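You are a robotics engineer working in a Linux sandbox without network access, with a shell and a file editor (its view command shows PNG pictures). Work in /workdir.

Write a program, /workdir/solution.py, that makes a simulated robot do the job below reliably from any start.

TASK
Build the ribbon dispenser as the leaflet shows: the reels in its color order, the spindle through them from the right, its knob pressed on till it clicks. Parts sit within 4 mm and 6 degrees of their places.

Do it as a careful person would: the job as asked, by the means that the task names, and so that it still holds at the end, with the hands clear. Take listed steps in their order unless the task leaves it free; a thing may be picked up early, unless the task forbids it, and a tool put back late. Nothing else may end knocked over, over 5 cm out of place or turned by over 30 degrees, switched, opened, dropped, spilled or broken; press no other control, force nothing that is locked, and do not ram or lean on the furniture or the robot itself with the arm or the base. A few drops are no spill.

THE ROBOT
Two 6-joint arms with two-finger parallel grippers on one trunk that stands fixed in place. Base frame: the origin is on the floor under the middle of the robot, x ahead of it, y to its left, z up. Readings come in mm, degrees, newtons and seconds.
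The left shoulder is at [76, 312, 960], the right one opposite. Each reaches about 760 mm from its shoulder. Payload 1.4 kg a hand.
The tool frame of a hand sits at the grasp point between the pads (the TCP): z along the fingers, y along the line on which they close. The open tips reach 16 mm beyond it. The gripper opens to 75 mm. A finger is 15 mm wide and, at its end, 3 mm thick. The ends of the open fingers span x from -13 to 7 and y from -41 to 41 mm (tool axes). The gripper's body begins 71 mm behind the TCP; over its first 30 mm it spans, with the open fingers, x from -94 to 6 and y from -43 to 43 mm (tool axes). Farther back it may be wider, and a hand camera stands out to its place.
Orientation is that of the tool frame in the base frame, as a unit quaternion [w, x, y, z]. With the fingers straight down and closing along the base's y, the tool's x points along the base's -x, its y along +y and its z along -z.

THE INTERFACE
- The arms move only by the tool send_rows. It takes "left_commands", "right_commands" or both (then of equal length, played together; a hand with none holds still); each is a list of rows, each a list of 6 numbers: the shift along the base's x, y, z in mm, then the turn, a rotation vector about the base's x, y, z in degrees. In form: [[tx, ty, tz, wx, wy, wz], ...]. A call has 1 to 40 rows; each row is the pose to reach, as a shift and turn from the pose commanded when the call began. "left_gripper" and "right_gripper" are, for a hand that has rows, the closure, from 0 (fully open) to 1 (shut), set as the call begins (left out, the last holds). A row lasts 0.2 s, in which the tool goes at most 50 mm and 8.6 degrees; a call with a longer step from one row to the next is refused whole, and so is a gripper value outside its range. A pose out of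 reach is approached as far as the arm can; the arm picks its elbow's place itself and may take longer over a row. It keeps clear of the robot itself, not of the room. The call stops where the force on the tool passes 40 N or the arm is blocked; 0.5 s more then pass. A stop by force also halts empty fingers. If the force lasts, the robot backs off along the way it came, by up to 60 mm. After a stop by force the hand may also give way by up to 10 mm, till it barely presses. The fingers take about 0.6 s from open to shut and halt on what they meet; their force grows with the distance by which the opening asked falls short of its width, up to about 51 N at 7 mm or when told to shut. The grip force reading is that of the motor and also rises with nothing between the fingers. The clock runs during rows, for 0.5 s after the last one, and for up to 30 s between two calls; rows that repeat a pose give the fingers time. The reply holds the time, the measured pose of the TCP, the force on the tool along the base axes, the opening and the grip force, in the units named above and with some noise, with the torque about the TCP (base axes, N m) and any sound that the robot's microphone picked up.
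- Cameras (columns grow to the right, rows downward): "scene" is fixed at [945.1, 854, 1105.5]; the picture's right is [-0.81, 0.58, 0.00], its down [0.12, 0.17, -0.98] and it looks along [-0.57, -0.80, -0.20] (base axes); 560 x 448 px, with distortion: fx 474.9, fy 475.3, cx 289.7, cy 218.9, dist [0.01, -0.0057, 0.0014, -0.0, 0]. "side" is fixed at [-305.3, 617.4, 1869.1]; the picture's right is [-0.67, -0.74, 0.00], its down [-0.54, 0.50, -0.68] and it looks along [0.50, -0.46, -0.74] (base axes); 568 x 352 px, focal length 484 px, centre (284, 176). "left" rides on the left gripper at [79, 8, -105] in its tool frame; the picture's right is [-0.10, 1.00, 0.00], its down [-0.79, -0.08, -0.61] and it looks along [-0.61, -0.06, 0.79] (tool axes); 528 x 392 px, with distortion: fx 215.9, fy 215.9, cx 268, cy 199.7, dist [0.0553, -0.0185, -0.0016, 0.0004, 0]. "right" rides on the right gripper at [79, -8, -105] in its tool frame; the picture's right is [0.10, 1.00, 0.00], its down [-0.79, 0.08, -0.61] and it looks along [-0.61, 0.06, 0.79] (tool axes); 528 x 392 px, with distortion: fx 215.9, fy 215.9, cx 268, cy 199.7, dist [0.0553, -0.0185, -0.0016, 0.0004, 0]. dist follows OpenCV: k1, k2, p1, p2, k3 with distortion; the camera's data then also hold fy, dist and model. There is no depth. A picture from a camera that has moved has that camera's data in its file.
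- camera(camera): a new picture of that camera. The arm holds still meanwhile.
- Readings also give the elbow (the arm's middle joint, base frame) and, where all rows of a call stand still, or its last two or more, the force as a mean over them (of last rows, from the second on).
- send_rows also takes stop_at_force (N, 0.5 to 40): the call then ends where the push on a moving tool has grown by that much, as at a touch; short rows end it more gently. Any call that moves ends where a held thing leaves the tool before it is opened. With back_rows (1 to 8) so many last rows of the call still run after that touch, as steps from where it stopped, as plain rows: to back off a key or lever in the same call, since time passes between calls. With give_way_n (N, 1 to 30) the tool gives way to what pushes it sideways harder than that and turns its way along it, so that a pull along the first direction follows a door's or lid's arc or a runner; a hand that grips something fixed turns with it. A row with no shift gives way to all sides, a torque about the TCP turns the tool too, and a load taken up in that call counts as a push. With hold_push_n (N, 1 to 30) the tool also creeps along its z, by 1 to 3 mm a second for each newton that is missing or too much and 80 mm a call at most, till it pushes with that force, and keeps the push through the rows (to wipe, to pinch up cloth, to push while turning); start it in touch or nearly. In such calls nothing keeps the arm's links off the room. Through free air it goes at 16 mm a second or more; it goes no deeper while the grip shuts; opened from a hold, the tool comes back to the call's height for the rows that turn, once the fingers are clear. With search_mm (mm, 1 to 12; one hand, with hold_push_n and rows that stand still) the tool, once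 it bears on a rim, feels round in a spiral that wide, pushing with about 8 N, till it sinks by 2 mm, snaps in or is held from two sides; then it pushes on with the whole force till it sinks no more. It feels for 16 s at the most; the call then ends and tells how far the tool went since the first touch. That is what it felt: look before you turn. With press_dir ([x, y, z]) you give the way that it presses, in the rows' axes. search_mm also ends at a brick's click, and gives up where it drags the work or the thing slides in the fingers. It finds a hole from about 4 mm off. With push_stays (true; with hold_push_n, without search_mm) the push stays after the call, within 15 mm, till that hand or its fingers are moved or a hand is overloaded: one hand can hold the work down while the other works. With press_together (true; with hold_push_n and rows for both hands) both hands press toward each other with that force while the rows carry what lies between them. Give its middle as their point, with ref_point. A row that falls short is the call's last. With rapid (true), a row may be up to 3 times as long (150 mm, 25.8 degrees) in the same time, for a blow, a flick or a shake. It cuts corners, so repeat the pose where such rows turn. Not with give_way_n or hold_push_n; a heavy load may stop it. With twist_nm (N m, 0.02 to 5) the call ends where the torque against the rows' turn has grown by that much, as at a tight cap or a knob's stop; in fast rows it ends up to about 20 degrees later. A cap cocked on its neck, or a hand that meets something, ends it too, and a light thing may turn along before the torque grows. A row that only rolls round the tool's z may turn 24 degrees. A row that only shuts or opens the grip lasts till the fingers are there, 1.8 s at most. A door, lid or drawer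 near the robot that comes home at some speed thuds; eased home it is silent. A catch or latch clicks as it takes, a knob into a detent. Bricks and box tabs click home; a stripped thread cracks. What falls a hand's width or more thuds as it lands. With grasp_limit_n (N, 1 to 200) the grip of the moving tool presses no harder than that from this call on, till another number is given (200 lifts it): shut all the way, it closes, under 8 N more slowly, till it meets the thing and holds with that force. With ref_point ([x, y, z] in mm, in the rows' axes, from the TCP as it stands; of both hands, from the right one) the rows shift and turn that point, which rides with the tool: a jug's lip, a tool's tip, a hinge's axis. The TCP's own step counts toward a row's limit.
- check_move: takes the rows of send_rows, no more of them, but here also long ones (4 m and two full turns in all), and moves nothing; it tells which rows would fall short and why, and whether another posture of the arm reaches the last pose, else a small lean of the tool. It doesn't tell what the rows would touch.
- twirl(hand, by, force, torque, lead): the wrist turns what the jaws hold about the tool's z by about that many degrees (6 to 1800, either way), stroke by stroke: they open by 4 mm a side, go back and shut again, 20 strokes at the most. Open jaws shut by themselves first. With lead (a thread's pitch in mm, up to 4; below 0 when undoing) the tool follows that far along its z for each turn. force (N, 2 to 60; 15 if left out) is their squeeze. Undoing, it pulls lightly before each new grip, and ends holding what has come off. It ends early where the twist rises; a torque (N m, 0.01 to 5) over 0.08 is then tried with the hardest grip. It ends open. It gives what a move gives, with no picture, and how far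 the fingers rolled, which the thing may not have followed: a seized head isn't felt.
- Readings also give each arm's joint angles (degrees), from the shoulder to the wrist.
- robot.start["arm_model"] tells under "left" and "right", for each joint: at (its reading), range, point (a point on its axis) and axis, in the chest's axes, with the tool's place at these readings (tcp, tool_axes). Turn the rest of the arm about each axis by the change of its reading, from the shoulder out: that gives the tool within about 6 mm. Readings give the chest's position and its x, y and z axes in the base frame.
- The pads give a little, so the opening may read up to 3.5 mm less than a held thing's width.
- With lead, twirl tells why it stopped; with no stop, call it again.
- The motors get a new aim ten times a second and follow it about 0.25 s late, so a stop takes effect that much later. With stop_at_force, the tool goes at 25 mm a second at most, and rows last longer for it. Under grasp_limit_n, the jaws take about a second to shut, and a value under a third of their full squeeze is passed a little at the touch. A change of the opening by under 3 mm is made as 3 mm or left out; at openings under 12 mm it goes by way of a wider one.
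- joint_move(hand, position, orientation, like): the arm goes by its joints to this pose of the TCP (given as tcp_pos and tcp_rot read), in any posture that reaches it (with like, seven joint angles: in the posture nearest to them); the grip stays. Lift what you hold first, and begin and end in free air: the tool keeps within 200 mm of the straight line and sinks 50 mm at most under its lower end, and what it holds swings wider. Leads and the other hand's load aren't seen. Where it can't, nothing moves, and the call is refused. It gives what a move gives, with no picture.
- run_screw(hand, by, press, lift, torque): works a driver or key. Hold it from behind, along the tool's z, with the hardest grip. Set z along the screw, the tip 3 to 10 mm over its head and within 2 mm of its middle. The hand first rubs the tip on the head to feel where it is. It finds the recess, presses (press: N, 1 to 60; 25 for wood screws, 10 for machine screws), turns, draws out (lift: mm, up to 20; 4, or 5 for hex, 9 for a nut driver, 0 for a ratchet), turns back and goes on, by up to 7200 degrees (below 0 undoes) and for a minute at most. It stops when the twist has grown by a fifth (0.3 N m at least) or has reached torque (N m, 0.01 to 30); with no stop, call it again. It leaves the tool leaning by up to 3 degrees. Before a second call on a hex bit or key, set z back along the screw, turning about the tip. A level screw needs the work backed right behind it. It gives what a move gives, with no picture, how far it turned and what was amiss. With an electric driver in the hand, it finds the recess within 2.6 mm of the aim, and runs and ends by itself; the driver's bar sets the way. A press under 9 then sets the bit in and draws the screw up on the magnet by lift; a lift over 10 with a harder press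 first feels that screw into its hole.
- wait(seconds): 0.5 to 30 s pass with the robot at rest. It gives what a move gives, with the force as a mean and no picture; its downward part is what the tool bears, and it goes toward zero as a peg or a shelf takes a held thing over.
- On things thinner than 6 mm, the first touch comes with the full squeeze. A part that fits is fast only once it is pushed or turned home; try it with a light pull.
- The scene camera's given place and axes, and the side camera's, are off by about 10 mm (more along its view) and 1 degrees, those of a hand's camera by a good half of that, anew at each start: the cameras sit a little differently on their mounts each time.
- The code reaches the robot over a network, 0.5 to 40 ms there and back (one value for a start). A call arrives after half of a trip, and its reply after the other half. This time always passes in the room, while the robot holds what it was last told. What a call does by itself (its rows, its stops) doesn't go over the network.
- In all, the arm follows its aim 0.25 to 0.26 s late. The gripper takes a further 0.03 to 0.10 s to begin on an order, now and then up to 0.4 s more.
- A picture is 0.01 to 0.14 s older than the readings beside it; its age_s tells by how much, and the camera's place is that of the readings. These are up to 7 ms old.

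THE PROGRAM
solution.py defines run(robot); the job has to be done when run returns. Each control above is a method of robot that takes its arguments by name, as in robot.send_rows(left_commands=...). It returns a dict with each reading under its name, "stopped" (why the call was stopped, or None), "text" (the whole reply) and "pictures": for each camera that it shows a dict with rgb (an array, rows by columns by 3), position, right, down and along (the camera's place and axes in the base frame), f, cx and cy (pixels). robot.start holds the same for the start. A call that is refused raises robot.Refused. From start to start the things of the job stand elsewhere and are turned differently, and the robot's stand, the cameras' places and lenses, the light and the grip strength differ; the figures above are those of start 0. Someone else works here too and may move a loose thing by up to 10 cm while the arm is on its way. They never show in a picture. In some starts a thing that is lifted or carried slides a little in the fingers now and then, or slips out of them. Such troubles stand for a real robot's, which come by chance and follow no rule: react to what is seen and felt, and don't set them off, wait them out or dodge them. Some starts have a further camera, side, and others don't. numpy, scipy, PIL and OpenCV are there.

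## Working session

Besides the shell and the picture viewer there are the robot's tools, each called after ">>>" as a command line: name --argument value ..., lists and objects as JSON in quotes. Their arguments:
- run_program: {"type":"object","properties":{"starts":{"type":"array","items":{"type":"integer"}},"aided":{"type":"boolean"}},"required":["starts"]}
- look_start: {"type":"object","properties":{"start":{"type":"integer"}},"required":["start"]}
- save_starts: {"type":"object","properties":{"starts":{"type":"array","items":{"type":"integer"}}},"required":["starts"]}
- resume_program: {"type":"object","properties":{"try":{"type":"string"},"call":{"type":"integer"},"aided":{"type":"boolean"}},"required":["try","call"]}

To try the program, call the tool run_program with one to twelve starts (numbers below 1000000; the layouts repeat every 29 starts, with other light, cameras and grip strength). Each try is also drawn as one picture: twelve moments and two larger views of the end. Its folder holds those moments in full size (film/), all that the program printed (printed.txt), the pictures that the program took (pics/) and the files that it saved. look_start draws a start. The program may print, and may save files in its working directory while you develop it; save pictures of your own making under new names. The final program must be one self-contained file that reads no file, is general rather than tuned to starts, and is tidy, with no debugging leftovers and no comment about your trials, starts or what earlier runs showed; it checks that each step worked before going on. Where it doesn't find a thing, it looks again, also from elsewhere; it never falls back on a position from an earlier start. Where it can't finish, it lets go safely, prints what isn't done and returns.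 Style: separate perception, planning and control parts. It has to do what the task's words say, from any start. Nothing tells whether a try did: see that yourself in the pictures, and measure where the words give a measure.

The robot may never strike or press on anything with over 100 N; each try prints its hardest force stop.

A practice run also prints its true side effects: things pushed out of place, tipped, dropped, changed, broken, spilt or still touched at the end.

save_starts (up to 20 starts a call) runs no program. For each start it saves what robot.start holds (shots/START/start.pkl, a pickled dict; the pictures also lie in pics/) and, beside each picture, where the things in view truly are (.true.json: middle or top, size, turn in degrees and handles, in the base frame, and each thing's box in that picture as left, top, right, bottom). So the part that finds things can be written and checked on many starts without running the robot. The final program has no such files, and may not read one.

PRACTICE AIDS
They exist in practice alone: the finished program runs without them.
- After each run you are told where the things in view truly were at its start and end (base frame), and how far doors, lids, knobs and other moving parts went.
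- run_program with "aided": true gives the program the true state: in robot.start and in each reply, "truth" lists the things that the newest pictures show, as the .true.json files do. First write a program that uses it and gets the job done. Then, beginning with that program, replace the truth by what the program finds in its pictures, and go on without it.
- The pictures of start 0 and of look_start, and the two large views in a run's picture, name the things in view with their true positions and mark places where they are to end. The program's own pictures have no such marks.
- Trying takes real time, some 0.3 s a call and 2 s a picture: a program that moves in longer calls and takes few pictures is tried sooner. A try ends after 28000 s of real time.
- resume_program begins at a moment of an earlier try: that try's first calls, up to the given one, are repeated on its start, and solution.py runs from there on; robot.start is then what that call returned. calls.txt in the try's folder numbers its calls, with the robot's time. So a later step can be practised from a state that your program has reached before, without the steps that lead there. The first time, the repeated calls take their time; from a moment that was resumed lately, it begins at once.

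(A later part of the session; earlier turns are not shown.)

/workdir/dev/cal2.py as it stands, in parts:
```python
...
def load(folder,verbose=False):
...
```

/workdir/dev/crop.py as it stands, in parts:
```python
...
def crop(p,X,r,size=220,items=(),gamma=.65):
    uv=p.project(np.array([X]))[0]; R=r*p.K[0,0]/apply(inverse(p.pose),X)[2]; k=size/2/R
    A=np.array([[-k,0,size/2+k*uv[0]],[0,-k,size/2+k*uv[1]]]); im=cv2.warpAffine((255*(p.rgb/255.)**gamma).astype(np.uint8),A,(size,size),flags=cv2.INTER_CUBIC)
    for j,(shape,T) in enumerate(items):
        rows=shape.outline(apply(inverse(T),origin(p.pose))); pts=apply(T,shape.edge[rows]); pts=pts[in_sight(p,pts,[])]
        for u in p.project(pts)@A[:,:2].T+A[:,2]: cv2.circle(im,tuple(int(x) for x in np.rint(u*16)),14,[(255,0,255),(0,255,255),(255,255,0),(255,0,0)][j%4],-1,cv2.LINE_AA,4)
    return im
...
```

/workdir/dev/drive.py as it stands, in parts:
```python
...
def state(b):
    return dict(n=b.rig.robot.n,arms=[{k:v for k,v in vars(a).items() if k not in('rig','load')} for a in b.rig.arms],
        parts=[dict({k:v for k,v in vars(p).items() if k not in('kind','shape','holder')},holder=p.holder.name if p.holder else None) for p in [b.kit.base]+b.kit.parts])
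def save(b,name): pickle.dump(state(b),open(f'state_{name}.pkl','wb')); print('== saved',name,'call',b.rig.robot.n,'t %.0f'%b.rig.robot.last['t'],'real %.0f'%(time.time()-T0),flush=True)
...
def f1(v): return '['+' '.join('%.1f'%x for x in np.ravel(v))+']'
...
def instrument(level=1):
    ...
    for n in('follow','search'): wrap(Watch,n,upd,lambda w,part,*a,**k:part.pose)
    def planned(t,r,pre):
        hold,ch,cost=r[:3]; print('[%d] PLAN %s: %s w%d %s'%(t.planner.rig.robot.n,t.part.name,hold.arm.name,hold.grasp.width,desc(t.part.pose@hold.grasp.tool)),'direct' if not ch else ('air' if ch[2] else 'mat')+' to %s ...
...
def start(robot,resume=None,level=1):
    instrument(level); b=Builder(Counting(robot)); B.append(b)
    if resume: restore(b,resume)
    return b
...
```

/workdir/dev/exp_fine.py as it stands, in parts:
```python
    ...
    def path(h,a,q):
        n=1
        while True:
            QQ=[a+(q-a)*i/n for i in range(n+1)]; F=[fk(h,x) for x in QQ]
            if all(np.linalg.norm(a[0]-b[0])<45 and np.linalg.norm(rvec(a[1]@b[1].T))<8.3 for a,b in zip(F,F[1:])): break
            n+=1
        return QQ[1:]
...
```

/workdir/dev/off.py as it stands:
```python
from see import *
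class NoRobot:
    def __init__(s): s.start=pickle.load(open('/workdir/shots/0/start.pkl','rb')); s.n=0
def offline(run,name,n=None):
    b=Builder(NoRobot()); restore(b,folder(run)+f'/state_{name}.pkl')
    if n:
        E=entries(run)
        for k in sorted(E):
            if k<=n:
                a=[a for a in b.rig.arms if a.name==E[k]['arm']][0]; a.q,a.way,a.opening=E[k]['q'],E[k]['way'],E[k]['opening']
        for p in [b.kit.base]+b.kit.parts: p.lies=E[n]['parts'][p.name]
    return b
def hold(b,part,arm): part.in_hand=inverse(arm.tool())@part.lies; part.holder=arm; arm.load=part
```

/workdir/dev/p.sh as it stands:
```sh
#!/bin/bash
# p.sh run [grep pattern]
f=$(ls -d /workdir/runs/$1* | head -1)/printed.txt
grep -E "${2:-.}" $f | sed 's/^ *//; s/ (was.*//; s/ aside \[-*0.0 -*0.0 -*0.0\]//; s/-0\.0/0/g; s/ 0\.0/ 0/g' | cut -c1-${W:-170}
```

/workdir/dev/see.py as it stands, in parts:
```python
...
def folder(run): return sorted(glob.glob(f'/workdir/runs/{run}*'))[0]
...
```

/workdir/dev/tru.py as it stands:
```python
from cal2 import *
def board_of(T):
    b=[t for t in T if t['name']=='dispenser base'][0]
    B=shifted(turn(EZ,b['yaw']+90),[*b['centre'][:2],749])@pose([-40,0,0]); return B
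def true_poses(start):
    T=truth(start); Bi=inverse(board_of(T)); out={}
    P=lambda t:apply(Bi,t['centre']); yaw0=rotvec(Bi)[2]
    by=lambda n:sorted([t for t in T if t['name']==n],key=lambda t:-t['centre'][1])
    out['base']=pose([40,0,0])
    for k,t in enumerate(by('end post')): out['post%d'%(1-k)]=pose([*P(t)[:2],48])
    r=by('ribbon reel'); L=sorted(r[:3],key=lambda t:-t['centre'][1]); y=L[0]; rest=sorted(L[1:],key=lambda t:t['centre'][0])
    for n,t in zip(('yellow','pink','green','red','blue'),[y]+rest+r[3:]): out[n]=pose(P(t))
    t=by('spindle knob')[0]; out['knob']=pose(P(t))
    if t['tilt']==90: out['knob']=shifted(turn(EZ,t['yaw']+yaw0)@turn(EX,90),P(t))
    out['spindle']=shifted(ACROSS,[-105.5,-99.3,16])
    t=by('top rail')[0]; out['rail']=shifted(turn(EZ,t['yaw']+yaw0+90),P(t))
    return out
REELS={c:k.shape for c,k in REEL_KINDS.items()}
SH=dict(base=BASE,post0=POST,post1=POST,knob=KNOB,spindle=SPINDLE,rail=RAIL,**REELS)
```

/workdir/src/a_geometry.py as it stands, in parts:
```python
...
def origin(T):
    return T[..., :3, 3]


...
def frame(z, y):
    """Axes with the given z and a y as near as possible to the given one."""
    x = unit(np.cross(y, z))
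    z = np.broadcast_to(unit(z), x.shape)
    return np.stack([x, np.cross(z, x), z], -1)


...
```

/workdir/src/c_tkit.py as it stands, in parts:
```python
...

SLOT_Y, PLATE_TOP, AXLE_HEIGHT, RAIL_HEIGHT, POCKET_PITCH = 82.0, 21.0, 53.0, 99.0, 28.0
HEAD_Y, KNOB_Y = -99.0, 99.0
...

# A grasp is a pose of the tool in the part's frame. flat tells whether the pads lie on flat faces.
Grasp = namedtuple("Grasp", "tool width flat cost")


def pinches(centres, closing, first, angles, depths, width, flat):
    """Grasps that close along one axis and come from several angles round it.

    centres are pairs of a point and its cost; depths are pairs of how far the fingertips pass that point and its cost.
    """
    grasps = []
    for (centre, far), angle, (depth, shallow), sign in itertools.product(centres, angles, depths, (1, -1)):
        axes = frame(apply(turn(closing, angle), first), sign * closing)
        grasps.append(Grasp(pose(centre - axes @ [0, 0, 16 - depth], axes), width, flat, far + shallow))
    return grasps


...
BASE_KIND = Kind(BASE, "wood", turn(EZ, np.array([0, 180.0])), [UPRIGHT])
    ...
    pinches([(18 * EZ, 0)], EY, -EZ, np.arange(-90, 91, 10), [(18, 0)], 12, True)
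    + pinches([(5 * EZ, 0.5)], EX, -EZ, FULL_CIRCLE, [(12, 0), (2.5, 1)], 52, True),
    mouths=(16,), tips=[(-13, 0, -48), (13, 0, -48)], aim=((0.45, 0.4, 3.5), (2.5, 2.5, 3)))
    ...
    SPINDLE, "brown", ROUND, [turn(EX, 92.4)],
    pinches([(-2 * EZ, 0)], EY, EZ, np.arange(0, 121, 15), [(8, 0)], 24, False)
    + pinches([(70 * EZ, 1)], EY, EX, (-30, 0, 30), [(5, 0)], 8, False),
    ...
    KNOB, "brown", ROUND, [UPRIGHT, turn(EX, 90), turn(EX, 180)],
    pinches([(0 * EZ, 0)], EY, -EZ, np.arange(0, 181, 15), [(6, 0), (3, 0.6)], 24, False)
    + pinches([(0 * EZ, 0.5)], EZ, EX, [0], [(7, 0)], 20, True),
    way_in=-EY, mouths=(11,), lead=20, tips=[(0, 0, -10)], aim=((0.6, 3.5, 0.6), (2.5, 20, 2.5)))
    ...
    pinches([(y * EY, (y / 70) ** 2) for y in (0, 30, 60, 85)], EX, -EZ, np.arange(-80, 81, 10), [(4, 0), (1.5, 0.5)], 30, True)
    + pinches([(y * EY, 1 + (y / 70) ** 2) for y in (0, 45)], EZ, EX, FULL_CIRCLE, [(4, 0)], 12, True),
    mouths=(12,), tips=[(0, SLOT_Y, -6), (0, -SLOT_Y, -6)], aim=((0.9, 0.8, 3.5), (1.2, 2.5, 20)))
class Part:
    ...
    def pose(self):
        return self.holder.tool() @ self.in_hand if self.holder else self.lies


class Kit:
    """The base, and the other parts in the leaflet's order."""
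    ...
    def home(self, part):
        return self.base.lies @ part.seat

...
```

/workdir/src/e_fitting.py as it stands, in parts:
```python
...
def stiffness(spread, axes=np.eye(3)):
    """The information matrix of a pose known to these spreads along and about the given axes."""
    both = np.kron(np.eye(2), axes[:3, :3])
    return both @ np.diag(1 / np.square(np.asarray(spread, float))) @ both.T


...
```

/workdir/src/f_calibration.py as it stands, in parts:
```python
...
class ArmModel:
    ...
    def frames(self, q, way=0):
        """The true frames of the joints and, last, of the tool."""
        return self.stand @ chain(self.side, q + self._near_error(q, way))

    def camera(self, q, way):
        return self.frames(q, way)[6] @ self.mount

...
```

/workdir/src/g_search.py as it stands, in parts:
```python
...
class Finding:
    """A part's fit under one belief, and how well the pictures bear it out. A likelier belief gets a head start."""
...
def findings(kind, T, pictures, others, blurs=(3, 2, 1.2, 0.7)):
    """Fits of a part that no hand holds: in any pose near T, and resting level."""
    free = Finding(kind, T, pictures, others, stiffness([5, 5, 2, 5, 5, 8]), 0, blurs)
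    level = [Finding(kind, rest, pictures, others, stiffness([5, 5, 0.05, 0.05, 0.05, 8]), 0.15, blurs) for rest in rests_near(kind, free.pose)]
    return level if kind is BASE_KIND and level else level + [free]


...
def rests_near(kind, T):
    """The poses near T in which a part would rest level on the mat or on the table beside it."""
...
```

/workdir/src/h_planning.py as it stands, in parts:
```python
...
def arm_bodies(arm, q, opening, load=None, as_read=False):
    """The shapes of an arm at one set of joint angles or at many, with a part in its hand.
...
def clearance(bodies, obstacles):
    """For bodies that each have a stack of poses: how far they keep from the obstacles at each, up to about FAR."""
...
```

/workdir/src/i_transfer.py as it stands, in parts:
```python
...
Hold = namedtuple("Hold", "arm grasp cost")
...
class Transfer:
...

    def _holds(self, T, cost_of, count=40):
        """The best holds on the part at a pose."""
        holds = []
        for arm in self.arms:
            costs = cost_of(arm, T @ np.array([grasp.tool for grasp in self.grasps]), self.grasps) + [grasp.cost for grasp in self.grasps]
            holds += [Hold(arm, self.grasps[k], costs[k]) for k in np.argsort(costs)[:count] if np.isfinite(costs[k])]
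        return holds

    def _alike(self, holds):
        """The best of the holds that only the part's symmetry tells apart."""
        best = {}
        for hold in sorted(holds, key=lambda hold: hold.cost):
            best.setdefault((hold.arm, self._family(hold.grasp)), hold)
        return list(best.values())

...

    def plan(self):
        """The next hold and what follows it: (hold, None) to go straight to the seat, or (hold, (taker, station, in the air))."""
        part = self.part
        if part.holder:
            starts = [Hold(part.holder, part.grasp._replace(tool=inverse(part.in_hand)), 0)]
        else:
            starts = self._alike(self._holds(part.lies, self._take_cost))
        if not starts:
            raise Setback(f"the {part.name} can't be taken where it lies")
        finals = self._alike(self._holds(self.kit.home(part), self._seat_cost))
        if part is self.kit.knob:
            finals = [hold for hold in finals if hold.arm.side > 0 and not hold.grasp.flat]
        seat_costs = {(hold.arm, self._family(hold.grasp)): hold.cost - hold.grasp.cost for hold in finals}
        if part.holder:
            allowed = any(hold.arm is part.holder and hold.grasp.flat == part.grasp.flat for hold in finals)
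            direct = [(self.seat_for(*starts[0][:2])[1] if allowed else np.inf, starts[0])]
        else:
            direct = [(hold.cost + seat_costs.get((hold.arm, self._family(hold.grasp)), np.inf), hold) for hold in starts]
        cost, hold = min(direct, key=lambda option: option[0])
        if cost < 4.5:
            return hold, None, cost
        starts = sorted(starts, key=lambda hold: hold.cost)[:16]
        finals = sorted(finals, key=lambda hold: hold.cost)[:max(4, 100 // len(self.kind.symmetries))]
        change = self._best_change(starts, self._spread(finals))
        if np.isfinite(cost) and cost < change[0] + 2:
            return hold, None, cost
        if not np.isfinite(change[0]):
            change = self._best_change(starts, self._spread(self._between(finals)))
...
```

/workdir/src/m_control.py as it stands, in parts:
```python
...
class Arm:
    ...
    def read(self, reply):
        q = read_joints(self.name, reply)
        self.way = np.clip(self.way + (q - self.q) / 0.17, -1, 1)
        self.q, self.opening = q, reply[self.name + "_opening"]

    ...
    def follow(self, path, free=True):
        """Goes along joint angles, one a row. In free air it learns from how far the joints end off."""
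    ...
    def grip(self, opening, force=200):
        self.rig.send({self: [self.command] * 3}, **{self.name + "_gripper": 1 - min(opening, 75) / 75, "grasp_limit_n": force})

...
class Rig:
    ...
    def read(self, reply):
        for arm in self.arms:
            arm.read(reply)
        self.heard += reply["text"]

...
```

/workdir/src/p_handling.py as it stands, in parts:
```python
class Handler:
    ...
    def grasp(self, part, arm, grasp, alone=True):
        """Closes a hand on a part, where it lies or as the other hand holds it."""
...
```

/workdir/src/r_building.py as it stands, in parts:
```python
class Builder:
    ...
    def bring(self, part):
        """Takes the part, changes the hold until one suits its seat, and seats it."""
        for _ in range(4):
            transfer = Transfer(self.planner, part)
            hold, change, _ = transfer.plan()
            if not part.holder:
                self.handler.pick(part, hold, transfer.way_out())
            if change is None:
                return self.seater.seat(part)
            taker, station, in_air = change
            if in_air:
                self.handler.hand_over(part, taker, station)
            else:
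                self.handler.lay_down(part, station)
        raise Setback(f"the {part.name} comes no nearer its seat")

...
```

```bash
cd /workdir; dev/p.sh 021 | sed -n 1,60p; sed -n 150,162p runs/021_start5/calls.txt | cut -c1-220; ls runs/021_start5 runs/021_start5/film | head -50
```

```text
[117] PLAN left post: left w12 yaw-0 tilt30 direct cost 0  0.1s
[125] grasped, opening 11.5
[129] measured tips [-2.0 0.6 40.0 -2.0 0.7 39.9] turn [0.2 0.2 0.2]
[133] measured tips [-1.3 0.5 23.8 -1.3 0.4 23.6] turn [0.0 0.4 -0.2]
[143] aimed in 10, J2, hover 5.4 tips [-0.1 -0.3 16.0 -0.1 0.7 16.0] turn [-0.7 -0.2 2.0]
[145] measured tips [2.7 -1.6 21.6 2.7 -0.7 21.8] turn [-0.7 -0.3 2.1]
[146] aimed in 1, J2, hover 5.6 tips [0.0 -0.4 16.0 0 0.2 16.0] turn [-0.5 -0.1 1.2]
[147] line -> tips [-0.4 0.4 5.6 -0.4 0.4 5.5] turn [-0.1 0.1 -0.1] F [-0.2 -0.3 -1.6]
[148] line -> tips [-0.3 -0.2 0.8 -0.3 -0.2 0.8] turn [-0.2 0 -0.1] F [-2.4 1.2 1.0]
[153] SEATED left post tips [-0.2 -0.1 0.6 -0.2 -0.4 0.6] turn [-0.3 0 -0.6] base [0.3 0 0.1]
== saved 1 call 153 t 259 real 136
[153] PLAN red reel: left w56 yaw-26 tilt45 direct cost 3.1  0.1s
[158] look left NOT located 2163 0.57
[160] look left NOT located 2672 0.52
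[160] red reel moved [6.0 -3.2 0 0 0 0]
[162] grasped, opening 54.4
[164] look left NOT located 2312 0.53
[167] base moved [-1.9 -0.3 1.5 0.4 8.7 0]
[167] measured tips [-14.4 -0.5 58.8] turn [-1.0 0 -0.1]
[171] base moved [1.9 -0.1 -1.5 -0.5 -8.7 -0.2]
[171] red reel held NOT SURE
red reel: the red reel is not seen where it should be
[172] PLAN red reel: left w56 yaw-91 tilt43 direct cost 0.6  0.1s
[175] base moved [-1.9 0.1 1.8 0.6 8.5 0.2]
[175] measured tips [-14.7 4.1 56.8] turn [1.7 0 0.2]
[179] base moved [-0.5 0.5 -1.5 2.3 -1.6 1.1]
[179] red reel held NOT SURE
red reel: the red reel is not seen where it should be
[180] PLAN red reel: left w56 yaw-92 tilt44 direct cost 0.7  0.1s
[183] base moved [-0.6 -0.2 1.5 -1.8 4.4 -1.1]
[183] measured tips [-7.9 -0.8 62.0] turn [1.1 0 1.8]
[187] base moved [3.0 0.2 -1.8 -1.1 -11.4 -0.5]
[187] red reel held moved [1.2 0.7 6.0 -0.2 0 0]
[187] measured tips [13.4 -7.1 49.0] turn [-1.6 0 0.1]
[198] aimed in 11, J2, hover 26.5 tips [-0.3 -4.5 19.0] turn [-4.7 0 0.5]
[200] measured tips [8.4 -4.7 48.0] turn [-5.0 0 0.8]
[211] aimed in 11, J2, hover 7.8 tips [0.5 -1.1 19.0] turn [-2.2 0 0.3]
[212] line -> tips [3.3 -3.0 24.6] turn [-1.9 0 0.1] F [-0.9 0.6 3.1]
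[213] line -> tips [0.1 -0.5 25.9] turn [0.7 0 -0.3] F [0.4 0.5 1.6]
[218] aimed in 5, J2, hover 5.2 tips [-1.1 0.4 19.0] turn [1.0 0 -0.3] aside [-1.3 0.9 0]
[219] line -> tips [1.0 -4.1 23.1] turn [-2.8 0 0.3] F [4.4 1.9 3.3]
[220] line -> tips [-0.2 -0.2 23.8] turn [0.1 0 -0.8] F [1.3 -0.1 0.7]
[222] aimed in 2, J2, hover 4.0 tips [2.0 -0.5 19.0] turn [0.7 0 -0.2] aside [3.1 -0.6 0]
[223] line -> tips [0.7 -3.7 21.1] turn [-2.5 0 0.1] F [-4.6 1.5 3.3]
[224] line -> tips [1.3 0.2 21.3] turn [0.7 0 -0.2] F [1.9 -1.0 -0.9]
[226] aimed in 2, J2, hover 4.5 tips [-0.7 0.5 19.0] turn [0.7 0 -0.5]
[228] measured tips [1.2 -1.3 21.6] turn [0.6 0 -1.3]
[231] aimed in 3, J2, hover 3.8 tips [0.2 0 19.0] turn [1.3 0 -0.2]
[232] line -> tips [0.4 -4.6 19.0] turn [-2.8 0 -0.5] F [2.4 1.0 1.4]
[233] line -> tips [-0.4 2.1 21.1] turn [1.2 0 0.3] F [-2.7 0.3 -0.6]
[237] aimed in 4, J2, hover 4.2 tips [-1.3 0.9 19.0] turn [0.4 0 0.5] aside [-2.4 0.5 0]
[238] line -> tips [0.1 -4.5 20.0] turn [-2.6 0 -0.1] F [0.7 0 1.9]
[239] line -> tips [0.3 0.8 21.2] turn [0.7 0 -0.2] F [1.0 0.6 -0.6]
[241] aimed in 2, J2, hover 4.5 tips [-0.9 -0.6 19.0] turn [-0.1 0 0] aside [-1.4 -0.8 0]
[242] line -> tips [-0.7 -2.8 18.4] turn [-1.8 0 -0.6] F [-1.4 1.4 2.0]
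[243] line -> tips [-0.7 2.1 20.5] turn [1.0 0 0] F [-2.8 -0.7 -0.8]
[244] aimed in 1, J2, hover 4.9 tips [-0.4 -0.3 19.0] turn [-0.5 0 0]
[246] measured tips [4.3 1.1 23.9] turn [1.1 0 -0.6]
[249] aimed in 3, J2, hover 5.5 tips [0.3 0.2 19.0] turn [0.2 0 -0.2]
[250] line -> tips [2.3 -4.7 20.9] turn [-2.9 0 0.1] F [2.0 1.1 1.3]
150 256.3 s send_rows
151 259.1 s send_rows
152 259.1 s camera
153 259.2 s camera
154 260.9 s send_rows
155 267.0 s send_rows
156 275.7 s send_rows
157 277.2 s send_rows
158 277.2 s camera
159 280.1 s send_rows
160 280.2 s camera
161 281.6 s send_rows
162 284.2 s send_rows
runs/021_start5:
calls.txt
film
film.png
log.pkl
moves.pkl
pics
printed.txt
solution.py
state_1.pkl
state_2.pkl
state_3.pkl
state_4.pkl

runs/021_start5/film:
00_76s.png
01_112s.png
02_140s.png
03_166s.png
04_213s.png
05_252s.png
06_317s.png
07_377s.png
08_473s.png
09_564s.png
10_710s.png
11_830s.png
```

```bash
cd /workdir; cat > dev/k2.py <<'E'
from off import *
b=offline('021','1'); M=pickle.load(open(folder('021')+'/moves.pkl','rb'))
names=['f1','f2','palm','cam','wrist','fore']
for m in M:
    if 153<m['n']<=158:
        arm=[a for a in b.rig.arms if a.name==m['name']][0]
        q=np.vstack([m['start'],m['path']])
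        print(m['n'],m['name'],len(q),'start',m['start'],'end',m['end'])
        bodies=arm_bodies(arm,q,75)
        for p in b.kit.posts+[b.kit.base]:
            for nm,body in zip(names,bodies):
                g=clearance([body._replace(margin=0)],[Obstacle(p.shape,p.lies,0)])
                if g.min()<28: print('  ',p.name,nm,np.round(g).astype(int))
E
python3 dev/k2.py
```

```text
155 right 25 start [ 24.19  29.43  83.71  38.3   46.55 -45.68] end [-18.59  -7.61 101.79  71.57  85.22 -18.05]
157 left 43 start [ 33.8   20.92 108.69  19.98 107.3   30.07] end [ 63.59  48.7   82.93   5.22 116.68  29.3 ]
```

```bash
cd /workdir; cat > dev/k2.py <<'E'
from off import *
b=offline('021','1'); M=pickle.load(open(folder('021')+'/moves.pkl','rb'))
print([origin(p.lies) for p in b.kit.posts+[b.kit.base]+b.kit.reels])
for m in M:
    if 149<m['n']<=160:
        arm=[a for a in b.rig.arms if a.name==m['name']][0]
        q=np.vstack([m['start'],m['path'],m['end']])
        F=arm.model.frames(q)
        print(m['n'],m['name'])
        for k in list(range(0,len(q),5))+[-1]: print('   tcp',f1(origin(F[k,6])),'cam',f1(origin(F[k,6]@arm.model.mount)),'wrist',f1(origin(F[k,3])),'elbow',f1(origin(F[k,2])))
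E
python3 dev/k2.py; grep -n -i -E "side effect|knock|moved|pushed" runs/021_start5/printed.txt | tail -3; python3 - <<'E'
from PIL import Image
import glob
fs=['runs/021_start5/film/05_252s.png','runs/021_start5/film/06_317s.png']
ims=[Image.open(f) for f in fs]; print(ims[0].size)
W=sum(i.size[0] for i in ims); o=Image.new('RGB',(W,ims[0].size[1])); x=0
for i in ims: o.paste(i,(x,0)); x+=i.size[0]
o.thumbnail((1200,600)); o.save('view/a.png')
E
```

```text
[array([ 40.24, -82.43,  53.55]), array([39.86, 81.94, 53.67]), array([40.29, -0.02,  0.01]), array([ -12.17, -197.1 ,   10.99]), array([-74.02, 378.  ,  11.01]), array([ -17.14, -388.01,   11.  ]), array([-115.83,  215.22,   11.01]), array([ -5.1 , 250.12,  11.  ])]
151 left
   tcp [40.3 83.2 69.9] cam [-86.1 91.2 127.5] wrist [-35.9 100.4 301.3] elbow [-218.0 211.2 436.2]
   tcp [24.4 83.3 96.6] cam [-101.9 91.2 154.3] wrist [-51.1 100.8 328.2] elbow [-238.5 220.5 447.3]
   tcp [18.8 83.2 111.7] cam [-108.1 91.6 168.0] wrist [-58.9 102.9 342.4] elbow [-249.3 226.5 452.4]
155 right
   tcp [42.9 -36.0 191.3] cam [40.2 -179.3 196.4] wrist [17.5 -149.4 396.9] elbow [-210.4 -248.7 439.8]
   tcp [48.1 -81.2 201.5] cam [25.8 -222.2 216.2] wrist [15.2 -182.9 414.0] elbow [-220.8 -264.9 448.1]
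   tcp [35.1 -194.9 225.5] cam [-32.7 -315.0 265.1] wrist [-7.2 -263.5 452.9] elbow [-256.9 -297.7 464.6]
   tcp [-24.4 -310.8 250.1] cam [-128.1 -383.7 317.5] wrist [-59.8 -341.1 489.3] elbow [-310.3 -315.3 473.9]
   tcp [-92.8 -374.0 265.5] cam [-204.9 -402.7 350.4] wrist [-111.7 -381.2 509.1] elbow [-351.4 -311.4 473.5]
   tcp [-114.7 -387.4 269.1] cam [-226.1 -403.6 358.1] wrist [-127.7 -389.5 513.3] elbow [-362.7 -307.5 472.1]
   tcp [-114.7 -387.4 269.1] cam [-226.1 -403.6 358.1] wrist [-127.7 -389.5 513.3] elbow [-362.7 -307.5 472.1]
157 left
   tcp [19.0 83.1 111.9] cam [-107.9 91.6 168.0] wrist [-58.9 102.8 342.5] elbow [-249.3 226.5 452.4]
   tcp [19.0 83.1 151.9] cam [-107.9 91.6 208.0] wrist [-58.9 102.8 382.5] elbow [-260.8 234.1 457.3]
   tcp [41.4 37.5 162.1] cam [-90.2 48.9 205.7] wrist [-56.8 85.9 381.0] elbow [-254.3 224.9 453.6]
   tcp [75.9 -73.2 205.4] cam [-61.0 -55.3 222.9] wrist [-56.2 44.2 375.6] elbow [-241.8 201.2 442.9]
   tcp [78.5 -173.6 269.3] cam [-58.2 -148.0 267.2] wrist [-61.7 1.9 367.7] elbow [-233.6 175.7 429.7]
   tcp [70.0 -209.2 299.5] cam [-65.6 -179.4 290.7] wrist [-65.7 -15.6 363.8] elbow [-231.6 164.8 423.5]
   tcp [51.7 -217.7 240.9] cam [-83.0 -183.4 236.0] wrist [-77.9 -36.0 342.9] elbow [-231.7 150.3 415.4]
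   tcp [-0.1 -210.3 124.3] cam [-129.5 -159.6 131.6] wrist [-111.6 -75.9 295.9] elbow [-237.1 118.8 395.7]
   tcp [-42.4 -184.0 55.1] cam [-163.3 -119.2 78.0] wrist [-142.5 -100.4 259.8] elbow [-245.8 96.2 379.3]
   tcp [-43.1 -184.1 53.2] cam [-163.2 -117.5 75.5] wrist [-144.7 -102.5 257.5] elbow [-246.6 94.4 377.9]
159 left
   tcp [-43.1 -184.1 53.2] cam [-163.2 -117.5 75.5] wrist [-144.7 -102.5 257.5] elbow [-246.6 94.4 377.9]
   tcp [-26.4 -191.3 28.4] cam [-146.3 -125.0 52.5] wrist [-127.6 -112.3 234.1] elbow [-233.6 81.7 355.6]
   tcp [-19.2 -192.7 16.1] cam [-139.2 -126.9 41.1] wrist [-120.2 -115.3 222.5] elbow [-228.0 77.0 345.2]
90:   [345] yellow reel held moved [-3.4 -0.3 0.0 1.0 0.0 -0.0]
95:   [352] yellow reel held moved [4.7 0.3 0.6 -0.6 -0.0 -0.3]
97:   [356] yellow reel held moved [-2.5 -0.8 -1.1 0.1 -0.0 -1.7]
(640, 400)
```

View /workdir/view/a.png

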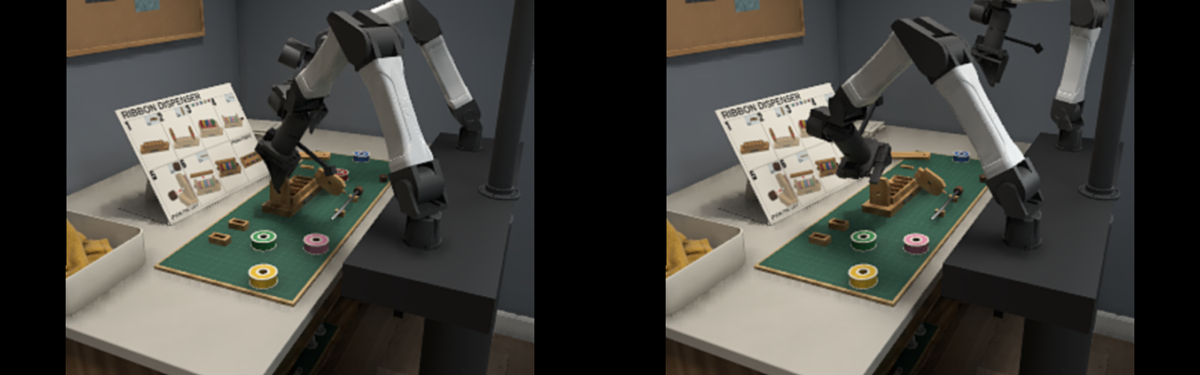

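```bash
cd /workdir; cat > dev/film.py <<'E'
import sys,glob
from PIL import Image
f=sorted(glob.glob(f'/workdir/runs/{sys.argv[1]}*'))[0]; fs=sorted(glob.glob(f+'/film/*.png')); fs=[fs[int(k)] for k in sys.argv[2:]]
print([x.split('/')[-1] for x in fs])
ims=[Image.open(x).crop((130,60,520,360)) for x in fs]; w,h=ims[0].size; C=min(len(ims),3)
o=Image.new('RGB',(w*C,h*((len(ims)+C-1)//C)))
for k,i in enumerate(ims): o.paste(i,(w*(k%C),h*(k//C)))
o.save('/workdir/view/a.png')
E
python3 dev/film.py 021 2 3 4; sed -n 108,136p runs/021_start5/calls.txt | tr '\n' ';'; dev/p.sh 015 | tail -25
```

```text
['02_140s.png', '03_166s.png', '04_213s.png']
108 186.6 s send_rows;109 186.6 s camera;110 186.7 s camera;111 188.8 s send_rows;112 190.8 s send_rows;113 191.7 s send_rows;114 193.5 s send_rows;115 196.3 s send_rows;116 196.3 s camera;117 196.4 s camera;118 197.9 s send_rows;119 205.7 s send_rows;120 213.4 s send_rows;121 213.4 s camera;122 216.3 s send_rows;123 216.3 s camera;124 217.8 s send_rows;125 219.2 s send_rows;126 221.5 s send_rows;127 221.6 s camera;128 225.4 s send_rows;129 225.5 s camera;130 227.6 s send_rows;131 233.8 s send_rows;132 233.8 s camera;133 233.9 s camera;134 235.5 s send_rows;135 236.8 s send_rows;136 238.2 s send_rows;[215] left joints allow a turn about the tool's z of: [150.0, -90.0]
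[216] left joints allow a turn about the tool's z of: [150.0, -90.0]
[217] left joints allow a turn about the tool's z of: [150.0, -90.0]
[218] look left model off [-0.5 1.0 -0.4 -0.2 -0.2 -0.1]
[218] base moved [-3.0 1.4 5.5 2.4 -3.3 2.6]
[218] left post NOT SURE
Traceback (most recent call last):
File "/workdir/dev/drive.py", line 81, in run
try: f(robot)
~^^^^^^^
File "solution.py", line 9, in run
b.bring(part); save(b,str(k))
~~~~~~~^^^^^^
File "/workdir/src/r_building.py", line 19, in bring
return self.seater.seat(part)
~~~~~~~~~~~~~~~~^^^^^^
File "/workdir/src/q_seating.py", line 69, in seat
self.check(part, eyes)
~~~~~~~~~~^^^^^^^^^^^^
File "/workdir/dev/drive.py", line 38, in new
r=old(self,*a,**k)
File "/workdir/src/q_seating.py", line 78, in check
raise Setback(f"the {part.name} is {short:.0f} mm short of its seat and {aside:.0f} mm beside it")
lib.Setback: the left post is 0 mm short of its seat and 8 mm beside it
calls 218 pictures 44 real 278
```

View /workdir/view/a.png

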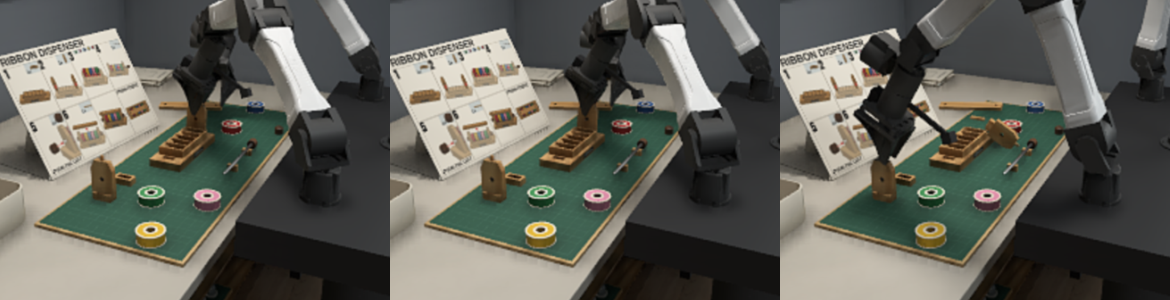

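```bash
cd /workdir; dev/p.sh 015 | grep -E "^\[(10[5-9]|11[0-9]|12[01])\]" | grep -v "joints allow" ; cat > dev/k2.py <<'E'
from off import *
b=offline('015','0'); M=pickle.load(open(folder('021')+'/moves.pkl','rb'))
names=['f1','f2','palm','cam','wrist','fore']
print([origin(p.lies) for p in b.kit.posts+[b.kit.base]])
for m in M:
    if m['n']<=121:
        arm=[a for a in b.rig.arms if a.name==m['name']][0]
        q=np.vstack([m['start'],m['path'],m['end']])
        F=arm.model.frames(q)
        print(m['n'],m['name'],len(q),arm.opening)
        for k in list(range(0,len(q),4))+[-1]: print('   tcp',f1(origin(F[k,6])),'cam',f1(origin(F[k,6]@arm.model.mount)),f1(q[k]))
        bodies=arm_bodies(arm,q,arm.opening)
        for p in b.kit.posts[:1]:
            for nm,body in zip(names,bodies):
                g=clearance([body._replace(margin=0)],[Obstacle(p.shape,p.lies,0)])
                if g.min()<28: print('  ',p.name,nm,np.round(g).astype(int))
E
python3 dev/k2.py; RAW=1 S=380 C=3 python3 dev/see.py 015 right 70 110 116 117
```

```text
[105] line -> tips [0.2 0.1 16.5 0.2 0.1 16.5] turn [0 -0.1 0] F [0.1 1.4 -2.0]
[109] look left model off [0.1 -0.1 -0.1 0 0 0]
[110] look right model off [0.0 0 -0.1 0 0 0]
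[110] base moved [0.1 -0.1 0 0 0 -0.1]
[110] right post held moved [-0.2 0.2 0 0.1 0.1 0.3]
[110] measured tips [-0.2 0.6 19.3 -0.2 0.2 19.3] turn [0.3 0 -1.0]
[111] line -> tips [-0.3 0.1 7.5 -0.3 0.1 7.4] turn [0.1 0.1 0] F [1.2 -0.7 -0.4]
[112] line -> tips [-0.3 0 0.9 -0.3 0 0.9] turn [-0.1 -0.1 0] F [0.4 0.5 0.6]
[116] look left model off [0.9 0.8 -0.8 -0.1 0 0.1]
[117] look right model off [-0.3 0 -0.1 0 0 0]
[117] base moved [-0.1 0 0 0 0 0.1]
[117] right post moved [0.1 -0.3 -0.8 -0.5 0 -0.3]
[117] SEATED right post tips [-0.1 -0.8 0.5 -0.1 -1.0 0.6] turn [-0.6 -0.1 -0.4] base [0.2 0.1 0]
[117] PLAN left post: left w12 yaw-0 tilt30 direct cost 0  0.1s
[120] look left model off [0.0 -0.4 0.1 0.1 0.1 0]
[120] left post moved [-2.1 -0.3 -1.2 -0.1 3.8 -0.3]
[array([ 39.9 , -82.28,  53.53]), array([ 89.62, 280.12,  47.98]), array([40.2 ,  0.14,  0.01])]
119 right 29 75.1
   tcp [43.9 -169.6 89.6] cam [41.2 -313.1 87.4] [5.4 35.1 99.2 37.1 38.7 -72.7]
   tcp [67.4 -193.0 133.7] cam [57.8 -335.3 118.5] [0.4 32.7 94.7 41.9 33.7 -75.0]
   tcp [89.7 -230.1 196.9] cam [72.7 -369.0 165.2] [-6.3 29.4 88.6 48.4 26.9 -78.2]
   tcp [81.1 -244.3 203.6] cam [53.6 -383.1 179.8] [-7.4 26.7 89.1 50.3 30.5 -74.3]
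   tcp [36.5 -291.4 218.9] cam [-28.5 -418.7 232.2] [-10.5 17.1 92.6 56.3 45.9 -58.5]
   tcp [-35.7 -346.4 243.8] cam [-136.5 -429.1 303.7] [-14.6 4.6 97.3 64.1 66.0 -37.8]
   tcp [-97.8 -379.9 264.1] cam [-209.2 -410.7 349.1] [-17.7 -5.0 100.8 70.0 81.4 -21.9]
   tcp [-114.1 -387.1 269.1] cam [-225.0 -403.4 358.7] [-18.5 -7.2 101.4 71.8 85.3 -17.9]
   tcp [-114.1 -387.1 269.1] cam [-225.0 -403.4 358.7] [-18.5 -7.2 101.4 71.8 85.3 -17.9]
120 left 34 28.5
   tcp [19.6 -82.0 111.1] cam [-106.8 -75.8 168.4] [50.2 46.8 65.4 43.4 114.1 47.0]
   tcp [1.2 -82.3 160.3] cam [-125.2 -76.1 217.6] [51.8 42.6 61.6 52.1 114.7 48.6]
   tcp [9.9 -67.0 165.0] cam [-116.1 -61.0 223.4] [49.7 41.0 63.3 51.7 113.7 46.7]
   tcp [46.4 -2.1 162.9] cam [-77.9 3.3 224.5] [40.5 36.2 71.9 46.2 109.6 38.1]
   tcp [77.8 98.8 158.2] cam [-45.4 104.7 221.9] [27.1 29.3 84.5 38.1 103.6 25.4]
   tcp [83.0 199.9 151.0] cam [-40.8 206.9 213.6] [13.7 22.3 97.0 30.0 97.5 12.8]
   tcp [72.3 265.0 144.9] cam [-52.7 272.5 204.9] [4.5 17.6 105.6 24.5 93.4 4.2]
   tcp [68.4 280.1 139.3] cam [-57.1 287.7 198.5] [2.2 16.7 108.2 22.3 92.4 2.0]
   tcp [68.1 280.1 103.2] cam [-57.3 287.7 162.4] [2.3 20.0 112.8 14.4 92.4 2.1]
   tcp [68.6 280.2 103.1] cam [-56.8 286.7 162.5] [2.4 20.2 112.6 14.6 92.8 2.4]
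   right post f1 [ 8 10 21 30 30 30 30 30 30 30 30 30 30 30 30 30 30 30 30 30 30 30 30 30 30 30 30 30 30 30 30 30 30 30]
   right post f2 [ 9 11 22 30 30 30 30 30 30 30 30 30 30 30 30 30 30 30 30 30 30 30 30 30 30 30 30 30 30 30 30 30 30 30]
```

View /workdir/view/a.png

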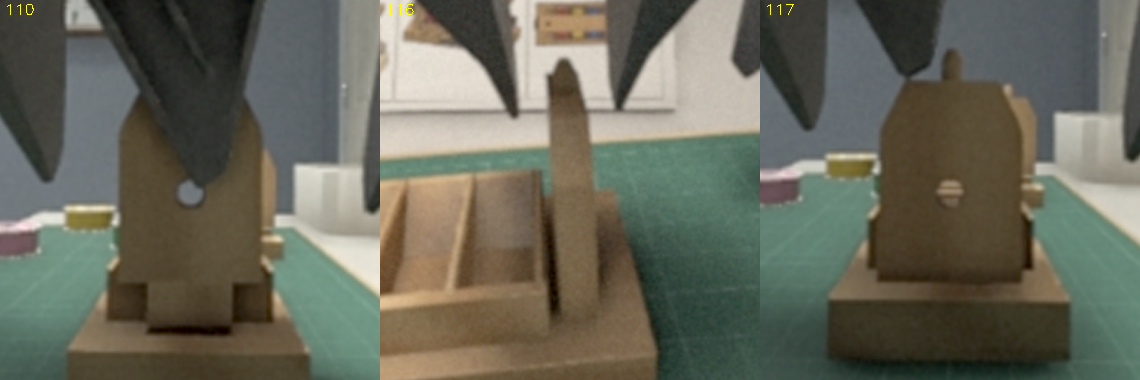

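```bash
cd /workdir; cat > solution.py <<'E'
import sys
sys.path.insert(0,'/workdir/dev')
from drive import *
@guarded
def run(robot):
    b=start(robot,'/workdir/runs/015_start5/state_0.pkl',level=1)
    M=pickle.load(open('/workdir/runs/021_start5/moves.pkl','rb'))
    def tell(tag):
        r=robot.camera(camera='scene'); print(tag,'open %.1f'%r['left_opening'],[(t['name'],t.get('middle',t.get('top')),t.get('tilt')) for t in r['truth'] if 'post' in t['name']])
    tell('start')
    L,R=b.rig.arms
    L.grip(34); tell('grip')
    R.follow(M[0]['path']); tell('right')
    P=M[1]['path']
    for k in range(0,12,3): L.follow(P[k:k+3]); tell('left %d'%k)
    L.follow(P[12:]); tell('left')
E
```

```text
(no output)
```

>>> resume_program --try "015_start5" --call 117 --aided true

```text
start 5: the program ran to its end; ended at 196 s after 1 calls; force stops 0; side effects: none; picture: runs/022_start5/film.png
truly, at the start (base frame, mm): dispenser base middle [455.0, 10.0, 771.0], turned -90.0 degrees; end post middle [505.0, 210.0, 799.0], turned -90.0 degrees; end post middle [505.0, 290.0, 799.0], turned -90.0 degrees; ribbon reel middle [403.0, -187.0, 760.0], turned 33.0 degrees; ribbon reel middle [341.0, 388.0, 760.0], turned -65.0 degrees; ribbon reel middle [398.0, -378.0, 760.0], turned 34.0 degrees; ribbon reel middle [299.0, 225.0, 760.0], turned 7.0 degrees; ribbon reel middle [410.0, 260.0, 760.0], turned -122.0 degrees; reel spindle middle [309.0, 5.0, 765.0], turned -180.0 degrees; top rail middle [586.0, -310.0, 758.0], turned -172.0 degrees; spindle knob middle [278.0, -223.0, 759.0], turned -18.0 degrees; ribbon dispenser board middle [415.0, 10.0, 752.0], turned -90.0 degrees
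truly, at the end (base frame, mm): dispenser base middle [455.0, 10.0, 771.0], turned -90.0 degrees; end post middle [383.0, -72.0, 782.0], turned -90.0 degrees; end post middle [505.0, 290.0, 799.0], turned -90.0 degrees; ribbon reel middle [403.0, -187.0, 760.0], turned 33.0 degrees; ribbon reel middle [341.0, 388.0, 760.0], turned -65.0 degrees; ribbon reel middle [398.0, -378.0, 760.0], turned 34.0 degrees; ribbon reel middle [299.0, 225.0, 760.0], turned 7.0 degrees; ribbon reel middle [410.0, 260.0, 760.0], turned -122.0 degrees; reel spindle middle [309.0, 5.0, 765.0], turned -180.0 degrees; top rail middle [586.0, -310.0, 758.0], turned -172.0 degrees; spindle knob middle [278.0, -223.0, 759.0], turned -18.0 degrees; ribbon dispenser board middle [415.0, 10.0, 752.0], turned -90.0 degrees; ribbon dispenser leaflet middle [735.0, 37.0, 873.0], turned -97.0 degrees
Traceback (most recent call last):
  File "/workdir/dev/drive.py", line 86, in run
    try: f(robot)
         ~^^^^^^^
  File "solution.py", line 10, in run
    tell('start')
    ~~~~^^^^^^^^^
  File "solution.py", line 9, in tell
    r=robot.camera(camera='scene'); print(tag,'open %.1f'%r['left_opening'],[(t['name'],t.get('middle',t.get('top')),t.get('tilt')) for t in r['truth'] if 'post' in t['name']])
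                                                          ~^^^^^^^^^^^^^^^^
KeyError: 'left_opening'
calls 117 pictures 0 real 1
```

```bash
cd /workdir; ls runs/015_start5/film runs/022_start5/film | tr '\n' ' '; python3 dev/film.py 015 5 6 11; cp view/a.png view/b.png; python3 dev/film.py 022 9 10 11; python3 -c "
from PIL import Image
a,b=Image.open('view/b.png'),Image.open('view/a.png'); o=Image.new('RGB',(a.size[0],600)); o.paste(a,(0,0)); o.paste(b,(0,300)); o.save('view/a.png')"
```

```text
runs/015_start5/film: 00_0s.png 01_22s.png 02_40s.png 03_65s.png 04_100s.png 05_118s.png 06_140s.png 07_166s.png 08_196s.png 09_246s.png 10_289s.png 11_328s.png  runs/022_start5/film: 00_196s.png 01_196s.png 02_196s.png 03_196s.png 04_196s.png 05_196s.png 06_196s.png 07_196s.png 08_196s.png 09_196s.png 10_196s.png 11_196s.png ['05_118s.png', '06_140s.png', '11_328s.png']
['09_196s.png', '10_196s.png', '11_196s.png']
```

View /workdir/view/a.png

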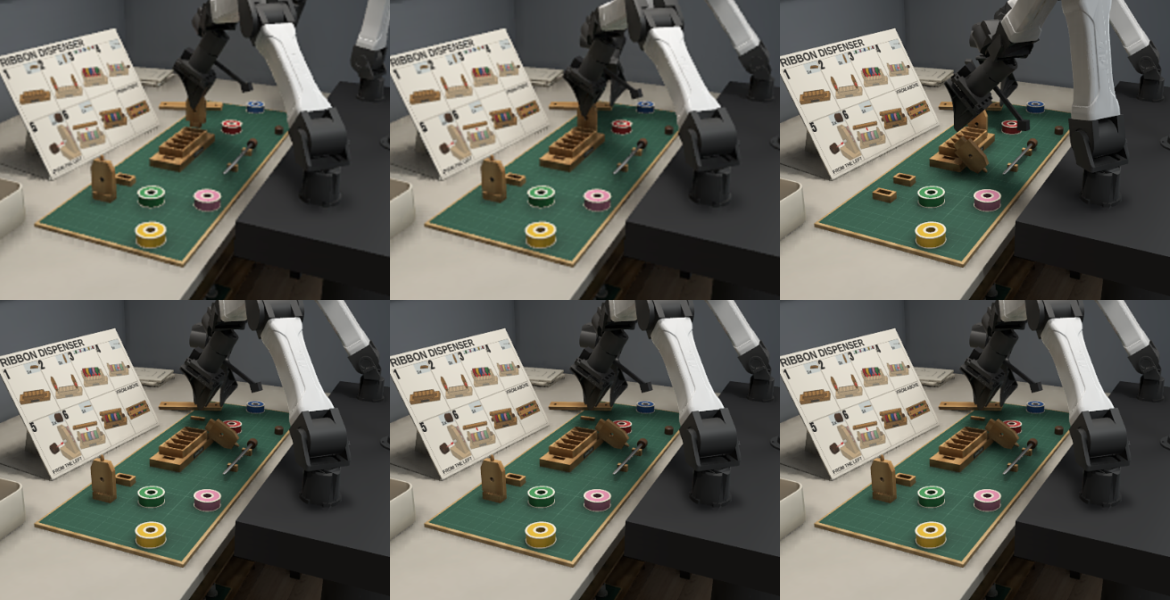

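```bash
cd /workdir; python3 - <<'E'
import re
def sub(f,a,b,n=1):
    s=open('src/'+f).read(); assert s.count(a)>=1,(f,a); open('src/'+f,'w').write(s.replace(a,b) if n==0 else s.replace(a,b,n))
open('dev/ed.py','w').write('''def sub(f,a,b,n=1):
    import glob
    f=f if '/' in f else glob.glob('/workdir/src/'+f+'*')[0]
    s=open(f).read(); assert s.count(a)>=1,(f,a); open(f,'w').write(s.replace(a,b) if n==0 else s.replace(a,b,n))
def between(f,a,b,new):
    import glob
    f=f if '/' in f else glob.glob('/workdir/src/'+f+'*')[0]
    s=open(f).read(); i=s.index(a); j=s.index(b,i+1) if b else len(s); open(f,'w').write(s[:i]+new+s[j:])
''')
sub('c_tkit.py','''flat tells whether the pads lie on flat faces.
Grasp = namedtuple("Grasp", "tool width flat cost")''','''final tells whether it is fit for seating the part.
Grasp = namedtuple("Grasp", "tool width final cost")''')
sub('c_tkit.py','depths, width, flat):','depths, width, final):')
sub('c_tkit.py','width, flat, far + shallow','width, final, far + shallow')
sub('c_tkit.py','[(12, 0), (2.5, 1)], 52, True)','[(12, 0), (2.5, 1)], 52, False)')
sub('c_tkit.py','[(8, 0)], 24, False)','[(8, 0)], 24, True)')
sub('c_tkit.py','(3, 0.6)], 24, False)','(3, 0.6)], 24, True)')
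sub('c_tkit.py','[(7, 0)], 20, True)','[(7, 0)], 20, False)')
sub('c_tkit.py','FULL_CIRCLE, [(4, 0)], 12, True)','FULL_CIRCLE, [(4, 0)], 12, False)')
sub('g_search.py','''    free = Finding(kind, T, pictures, others, stiffness([5, 5, 2, 5, 5, 8]), 0, blurs)
    level = [Finding(kind, rest, pictures, others, stiffness([5, 5, 0.05, 0.05, 0.05, 8]), 0.15, blurs) for rest in rests_near(kind, free.pose)]
    return level if kind is BASE_KIND and level else level + [free]
''','''    level = stiffness([5, 5, 0.05, 0.05, 0.05, 8])
    if kind is BASE_KIND:
        return [Finding(kind, pose(origin(T) * [1, 1, 0], frame(EZ, T[:3, 1])), pictures, others, level, 0, blurs)]
    free = Finding(kind, T, pictures, others, stiffness([5, 5, 2, 5, 5, 8]), 0, blurs)
    return [free] + [Finding(kind, rest, pictures, others, level, 0.15, blurs) for rest in rests_near(kind, free.pose)]
''')
from importlib import import_module
import sys; sys.path.insert(0,'dev'); from ed import between
between('i_','    def _holds(','    def _alike(','''    def _holds(self, T, cost_of, grasps):
        """Each arm's best holds on the part at a pose, one for each grasp whatever the part's symmetry."""
        holds, count = [], len(self.kind.symmetries)
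        grasps = [grasp._replace(tool=alike @ grasp.tool) for grasp in grasps for alike in self.kind.symmetries]
        for arm in self.arms:
            costs = cost_of(arm, T @ np.array([grasp.tool for grasp in grasps]), grasps) + [grasp.cost for grasp in grasps]
            best = costs.reshape(-1, count).argmin(1) + np.arange(0, len(grasps), count)
            holds += [Hold(arm, grasps[k], costs[k]) for k in best if np.isfinite(costs[k])]
        return holds

''')
sub('i_transfer.py','self._holds(part.lies, self._take_cost)','self._holds(part.lies, self._take_cost, self.kind.grasps)')
sub('i_transfer.py','self._holds(self.kit.home(part), self._seat_cost)','self._holds(self.kit.home(part), self._seat_cost, [grasp for grasp in self.kind.grasps if grasp.final])')
sub('i_transfer.py','if hold.arm.side > 0 and not hold.grasp.flat]','if hold.arm.side > 0]')
sub('i_transfer.py','any(hold.arm is part.holder and hold.grasp.flat == part.grasp.flat for hold in finals)','part.grasp.final and any(hold.arm is part.holder for hold in finals)')
sub('i_transfer.py','def plan(self):','def plan(self, changes=0):')
sub('i_transfer.py','if cost < 4.5:','if cost < 4.5 + 5 * changes:')
sub('r_building.py','for _ in range(4):','for changes in range(4):')
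sub('r_building.py','transfer.plan()','transfer.plan(changes)')
E
sed -i 's/def planned(t,r,pre):/def planned(t,r,pre,*a):/; s/wrap(Transfer,.plan.,planned,lambda t:time.time())/wrap(Transfer,"plan",planned,lambda t,*a:time.time())/' dev/drive.py
python3 dev/plan.py 5; python3 dev/plan.py 24
```

```text
5 5s ri L 0.0 [y0 t50 w12|y0 t50 w12] | le L 0.0 [y0 t50 w12|y0 t50 w12] | re R>L 4.1 [y0 t0 w56|y0 t60 w22] | ye L>R 2.6 [y0 t0 w56|y0 t30 w22] | bl R>L 2.7 [y0 t0 w56|y0 t30 w22] | pi L>R 2.4 [y0 t0 w56|y0 t30 w22] | gr L>R 4.4 [y0 t0 w56|y0 t45 w22] | sp R 1.1 [y90 t30 w24|y66 t33 w24] | kn L 1.5 [y-120 t45 w24|y-105 t47 w24] | to R 0.0 [y8 t43 w30|y90 t50 w30]
24 11s ri FAIL(no way) | le L 2.9 [y0 t50 w12|y0 t50 w12] | re R>L 4.2 [y0 t0 w56|y-0 t60 w22] | ye L>R 2.4 [y0 t0 w56|y0 t30 w22] | bl R>L 6.5 [y30 t15 w56|y74 t116 w56] | pi L>R 2.4 [y0 t0 w56|y0 t30 w22] | gr L>R 4.9 [y45 t15 w56|y0 t45 w22] | sp R 0.0 [y63 t0 w24|y0 t60 w24] | kn FAIL(no way) | to FAIL(no way)
```

```bash
cd /workdir; sed -i 's/= 82.0, 21.0, 53.0, 99.0, 28.0/= 82.0, 21.5, 53.5, 99.5, 28.0/' src/c_tkit.py; cat > solution.py <<'E'
import sys
sys.path.insert(0,'/workdir/dev')
from drive import *
@guarded
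def run(robot):
    b=start(robot,'/workdir/runs/015_start5/state_survey.pkl',level=1)
    b.kit.knob.doubtful=b.kit.rail.doubtful=True
    for p,q in zip(b.kit.parts,Kit().parts): p.seat=q.seat
    for k,part in enumerate(b.kit.parts):
        b.fit(part); save(b,str(k))
E
sed -i "s/if k not in('kind','shape','holder')}/if k not in('kind','shape','holder','seat')}/" dev/drive.py
```

```text
(no output)
```

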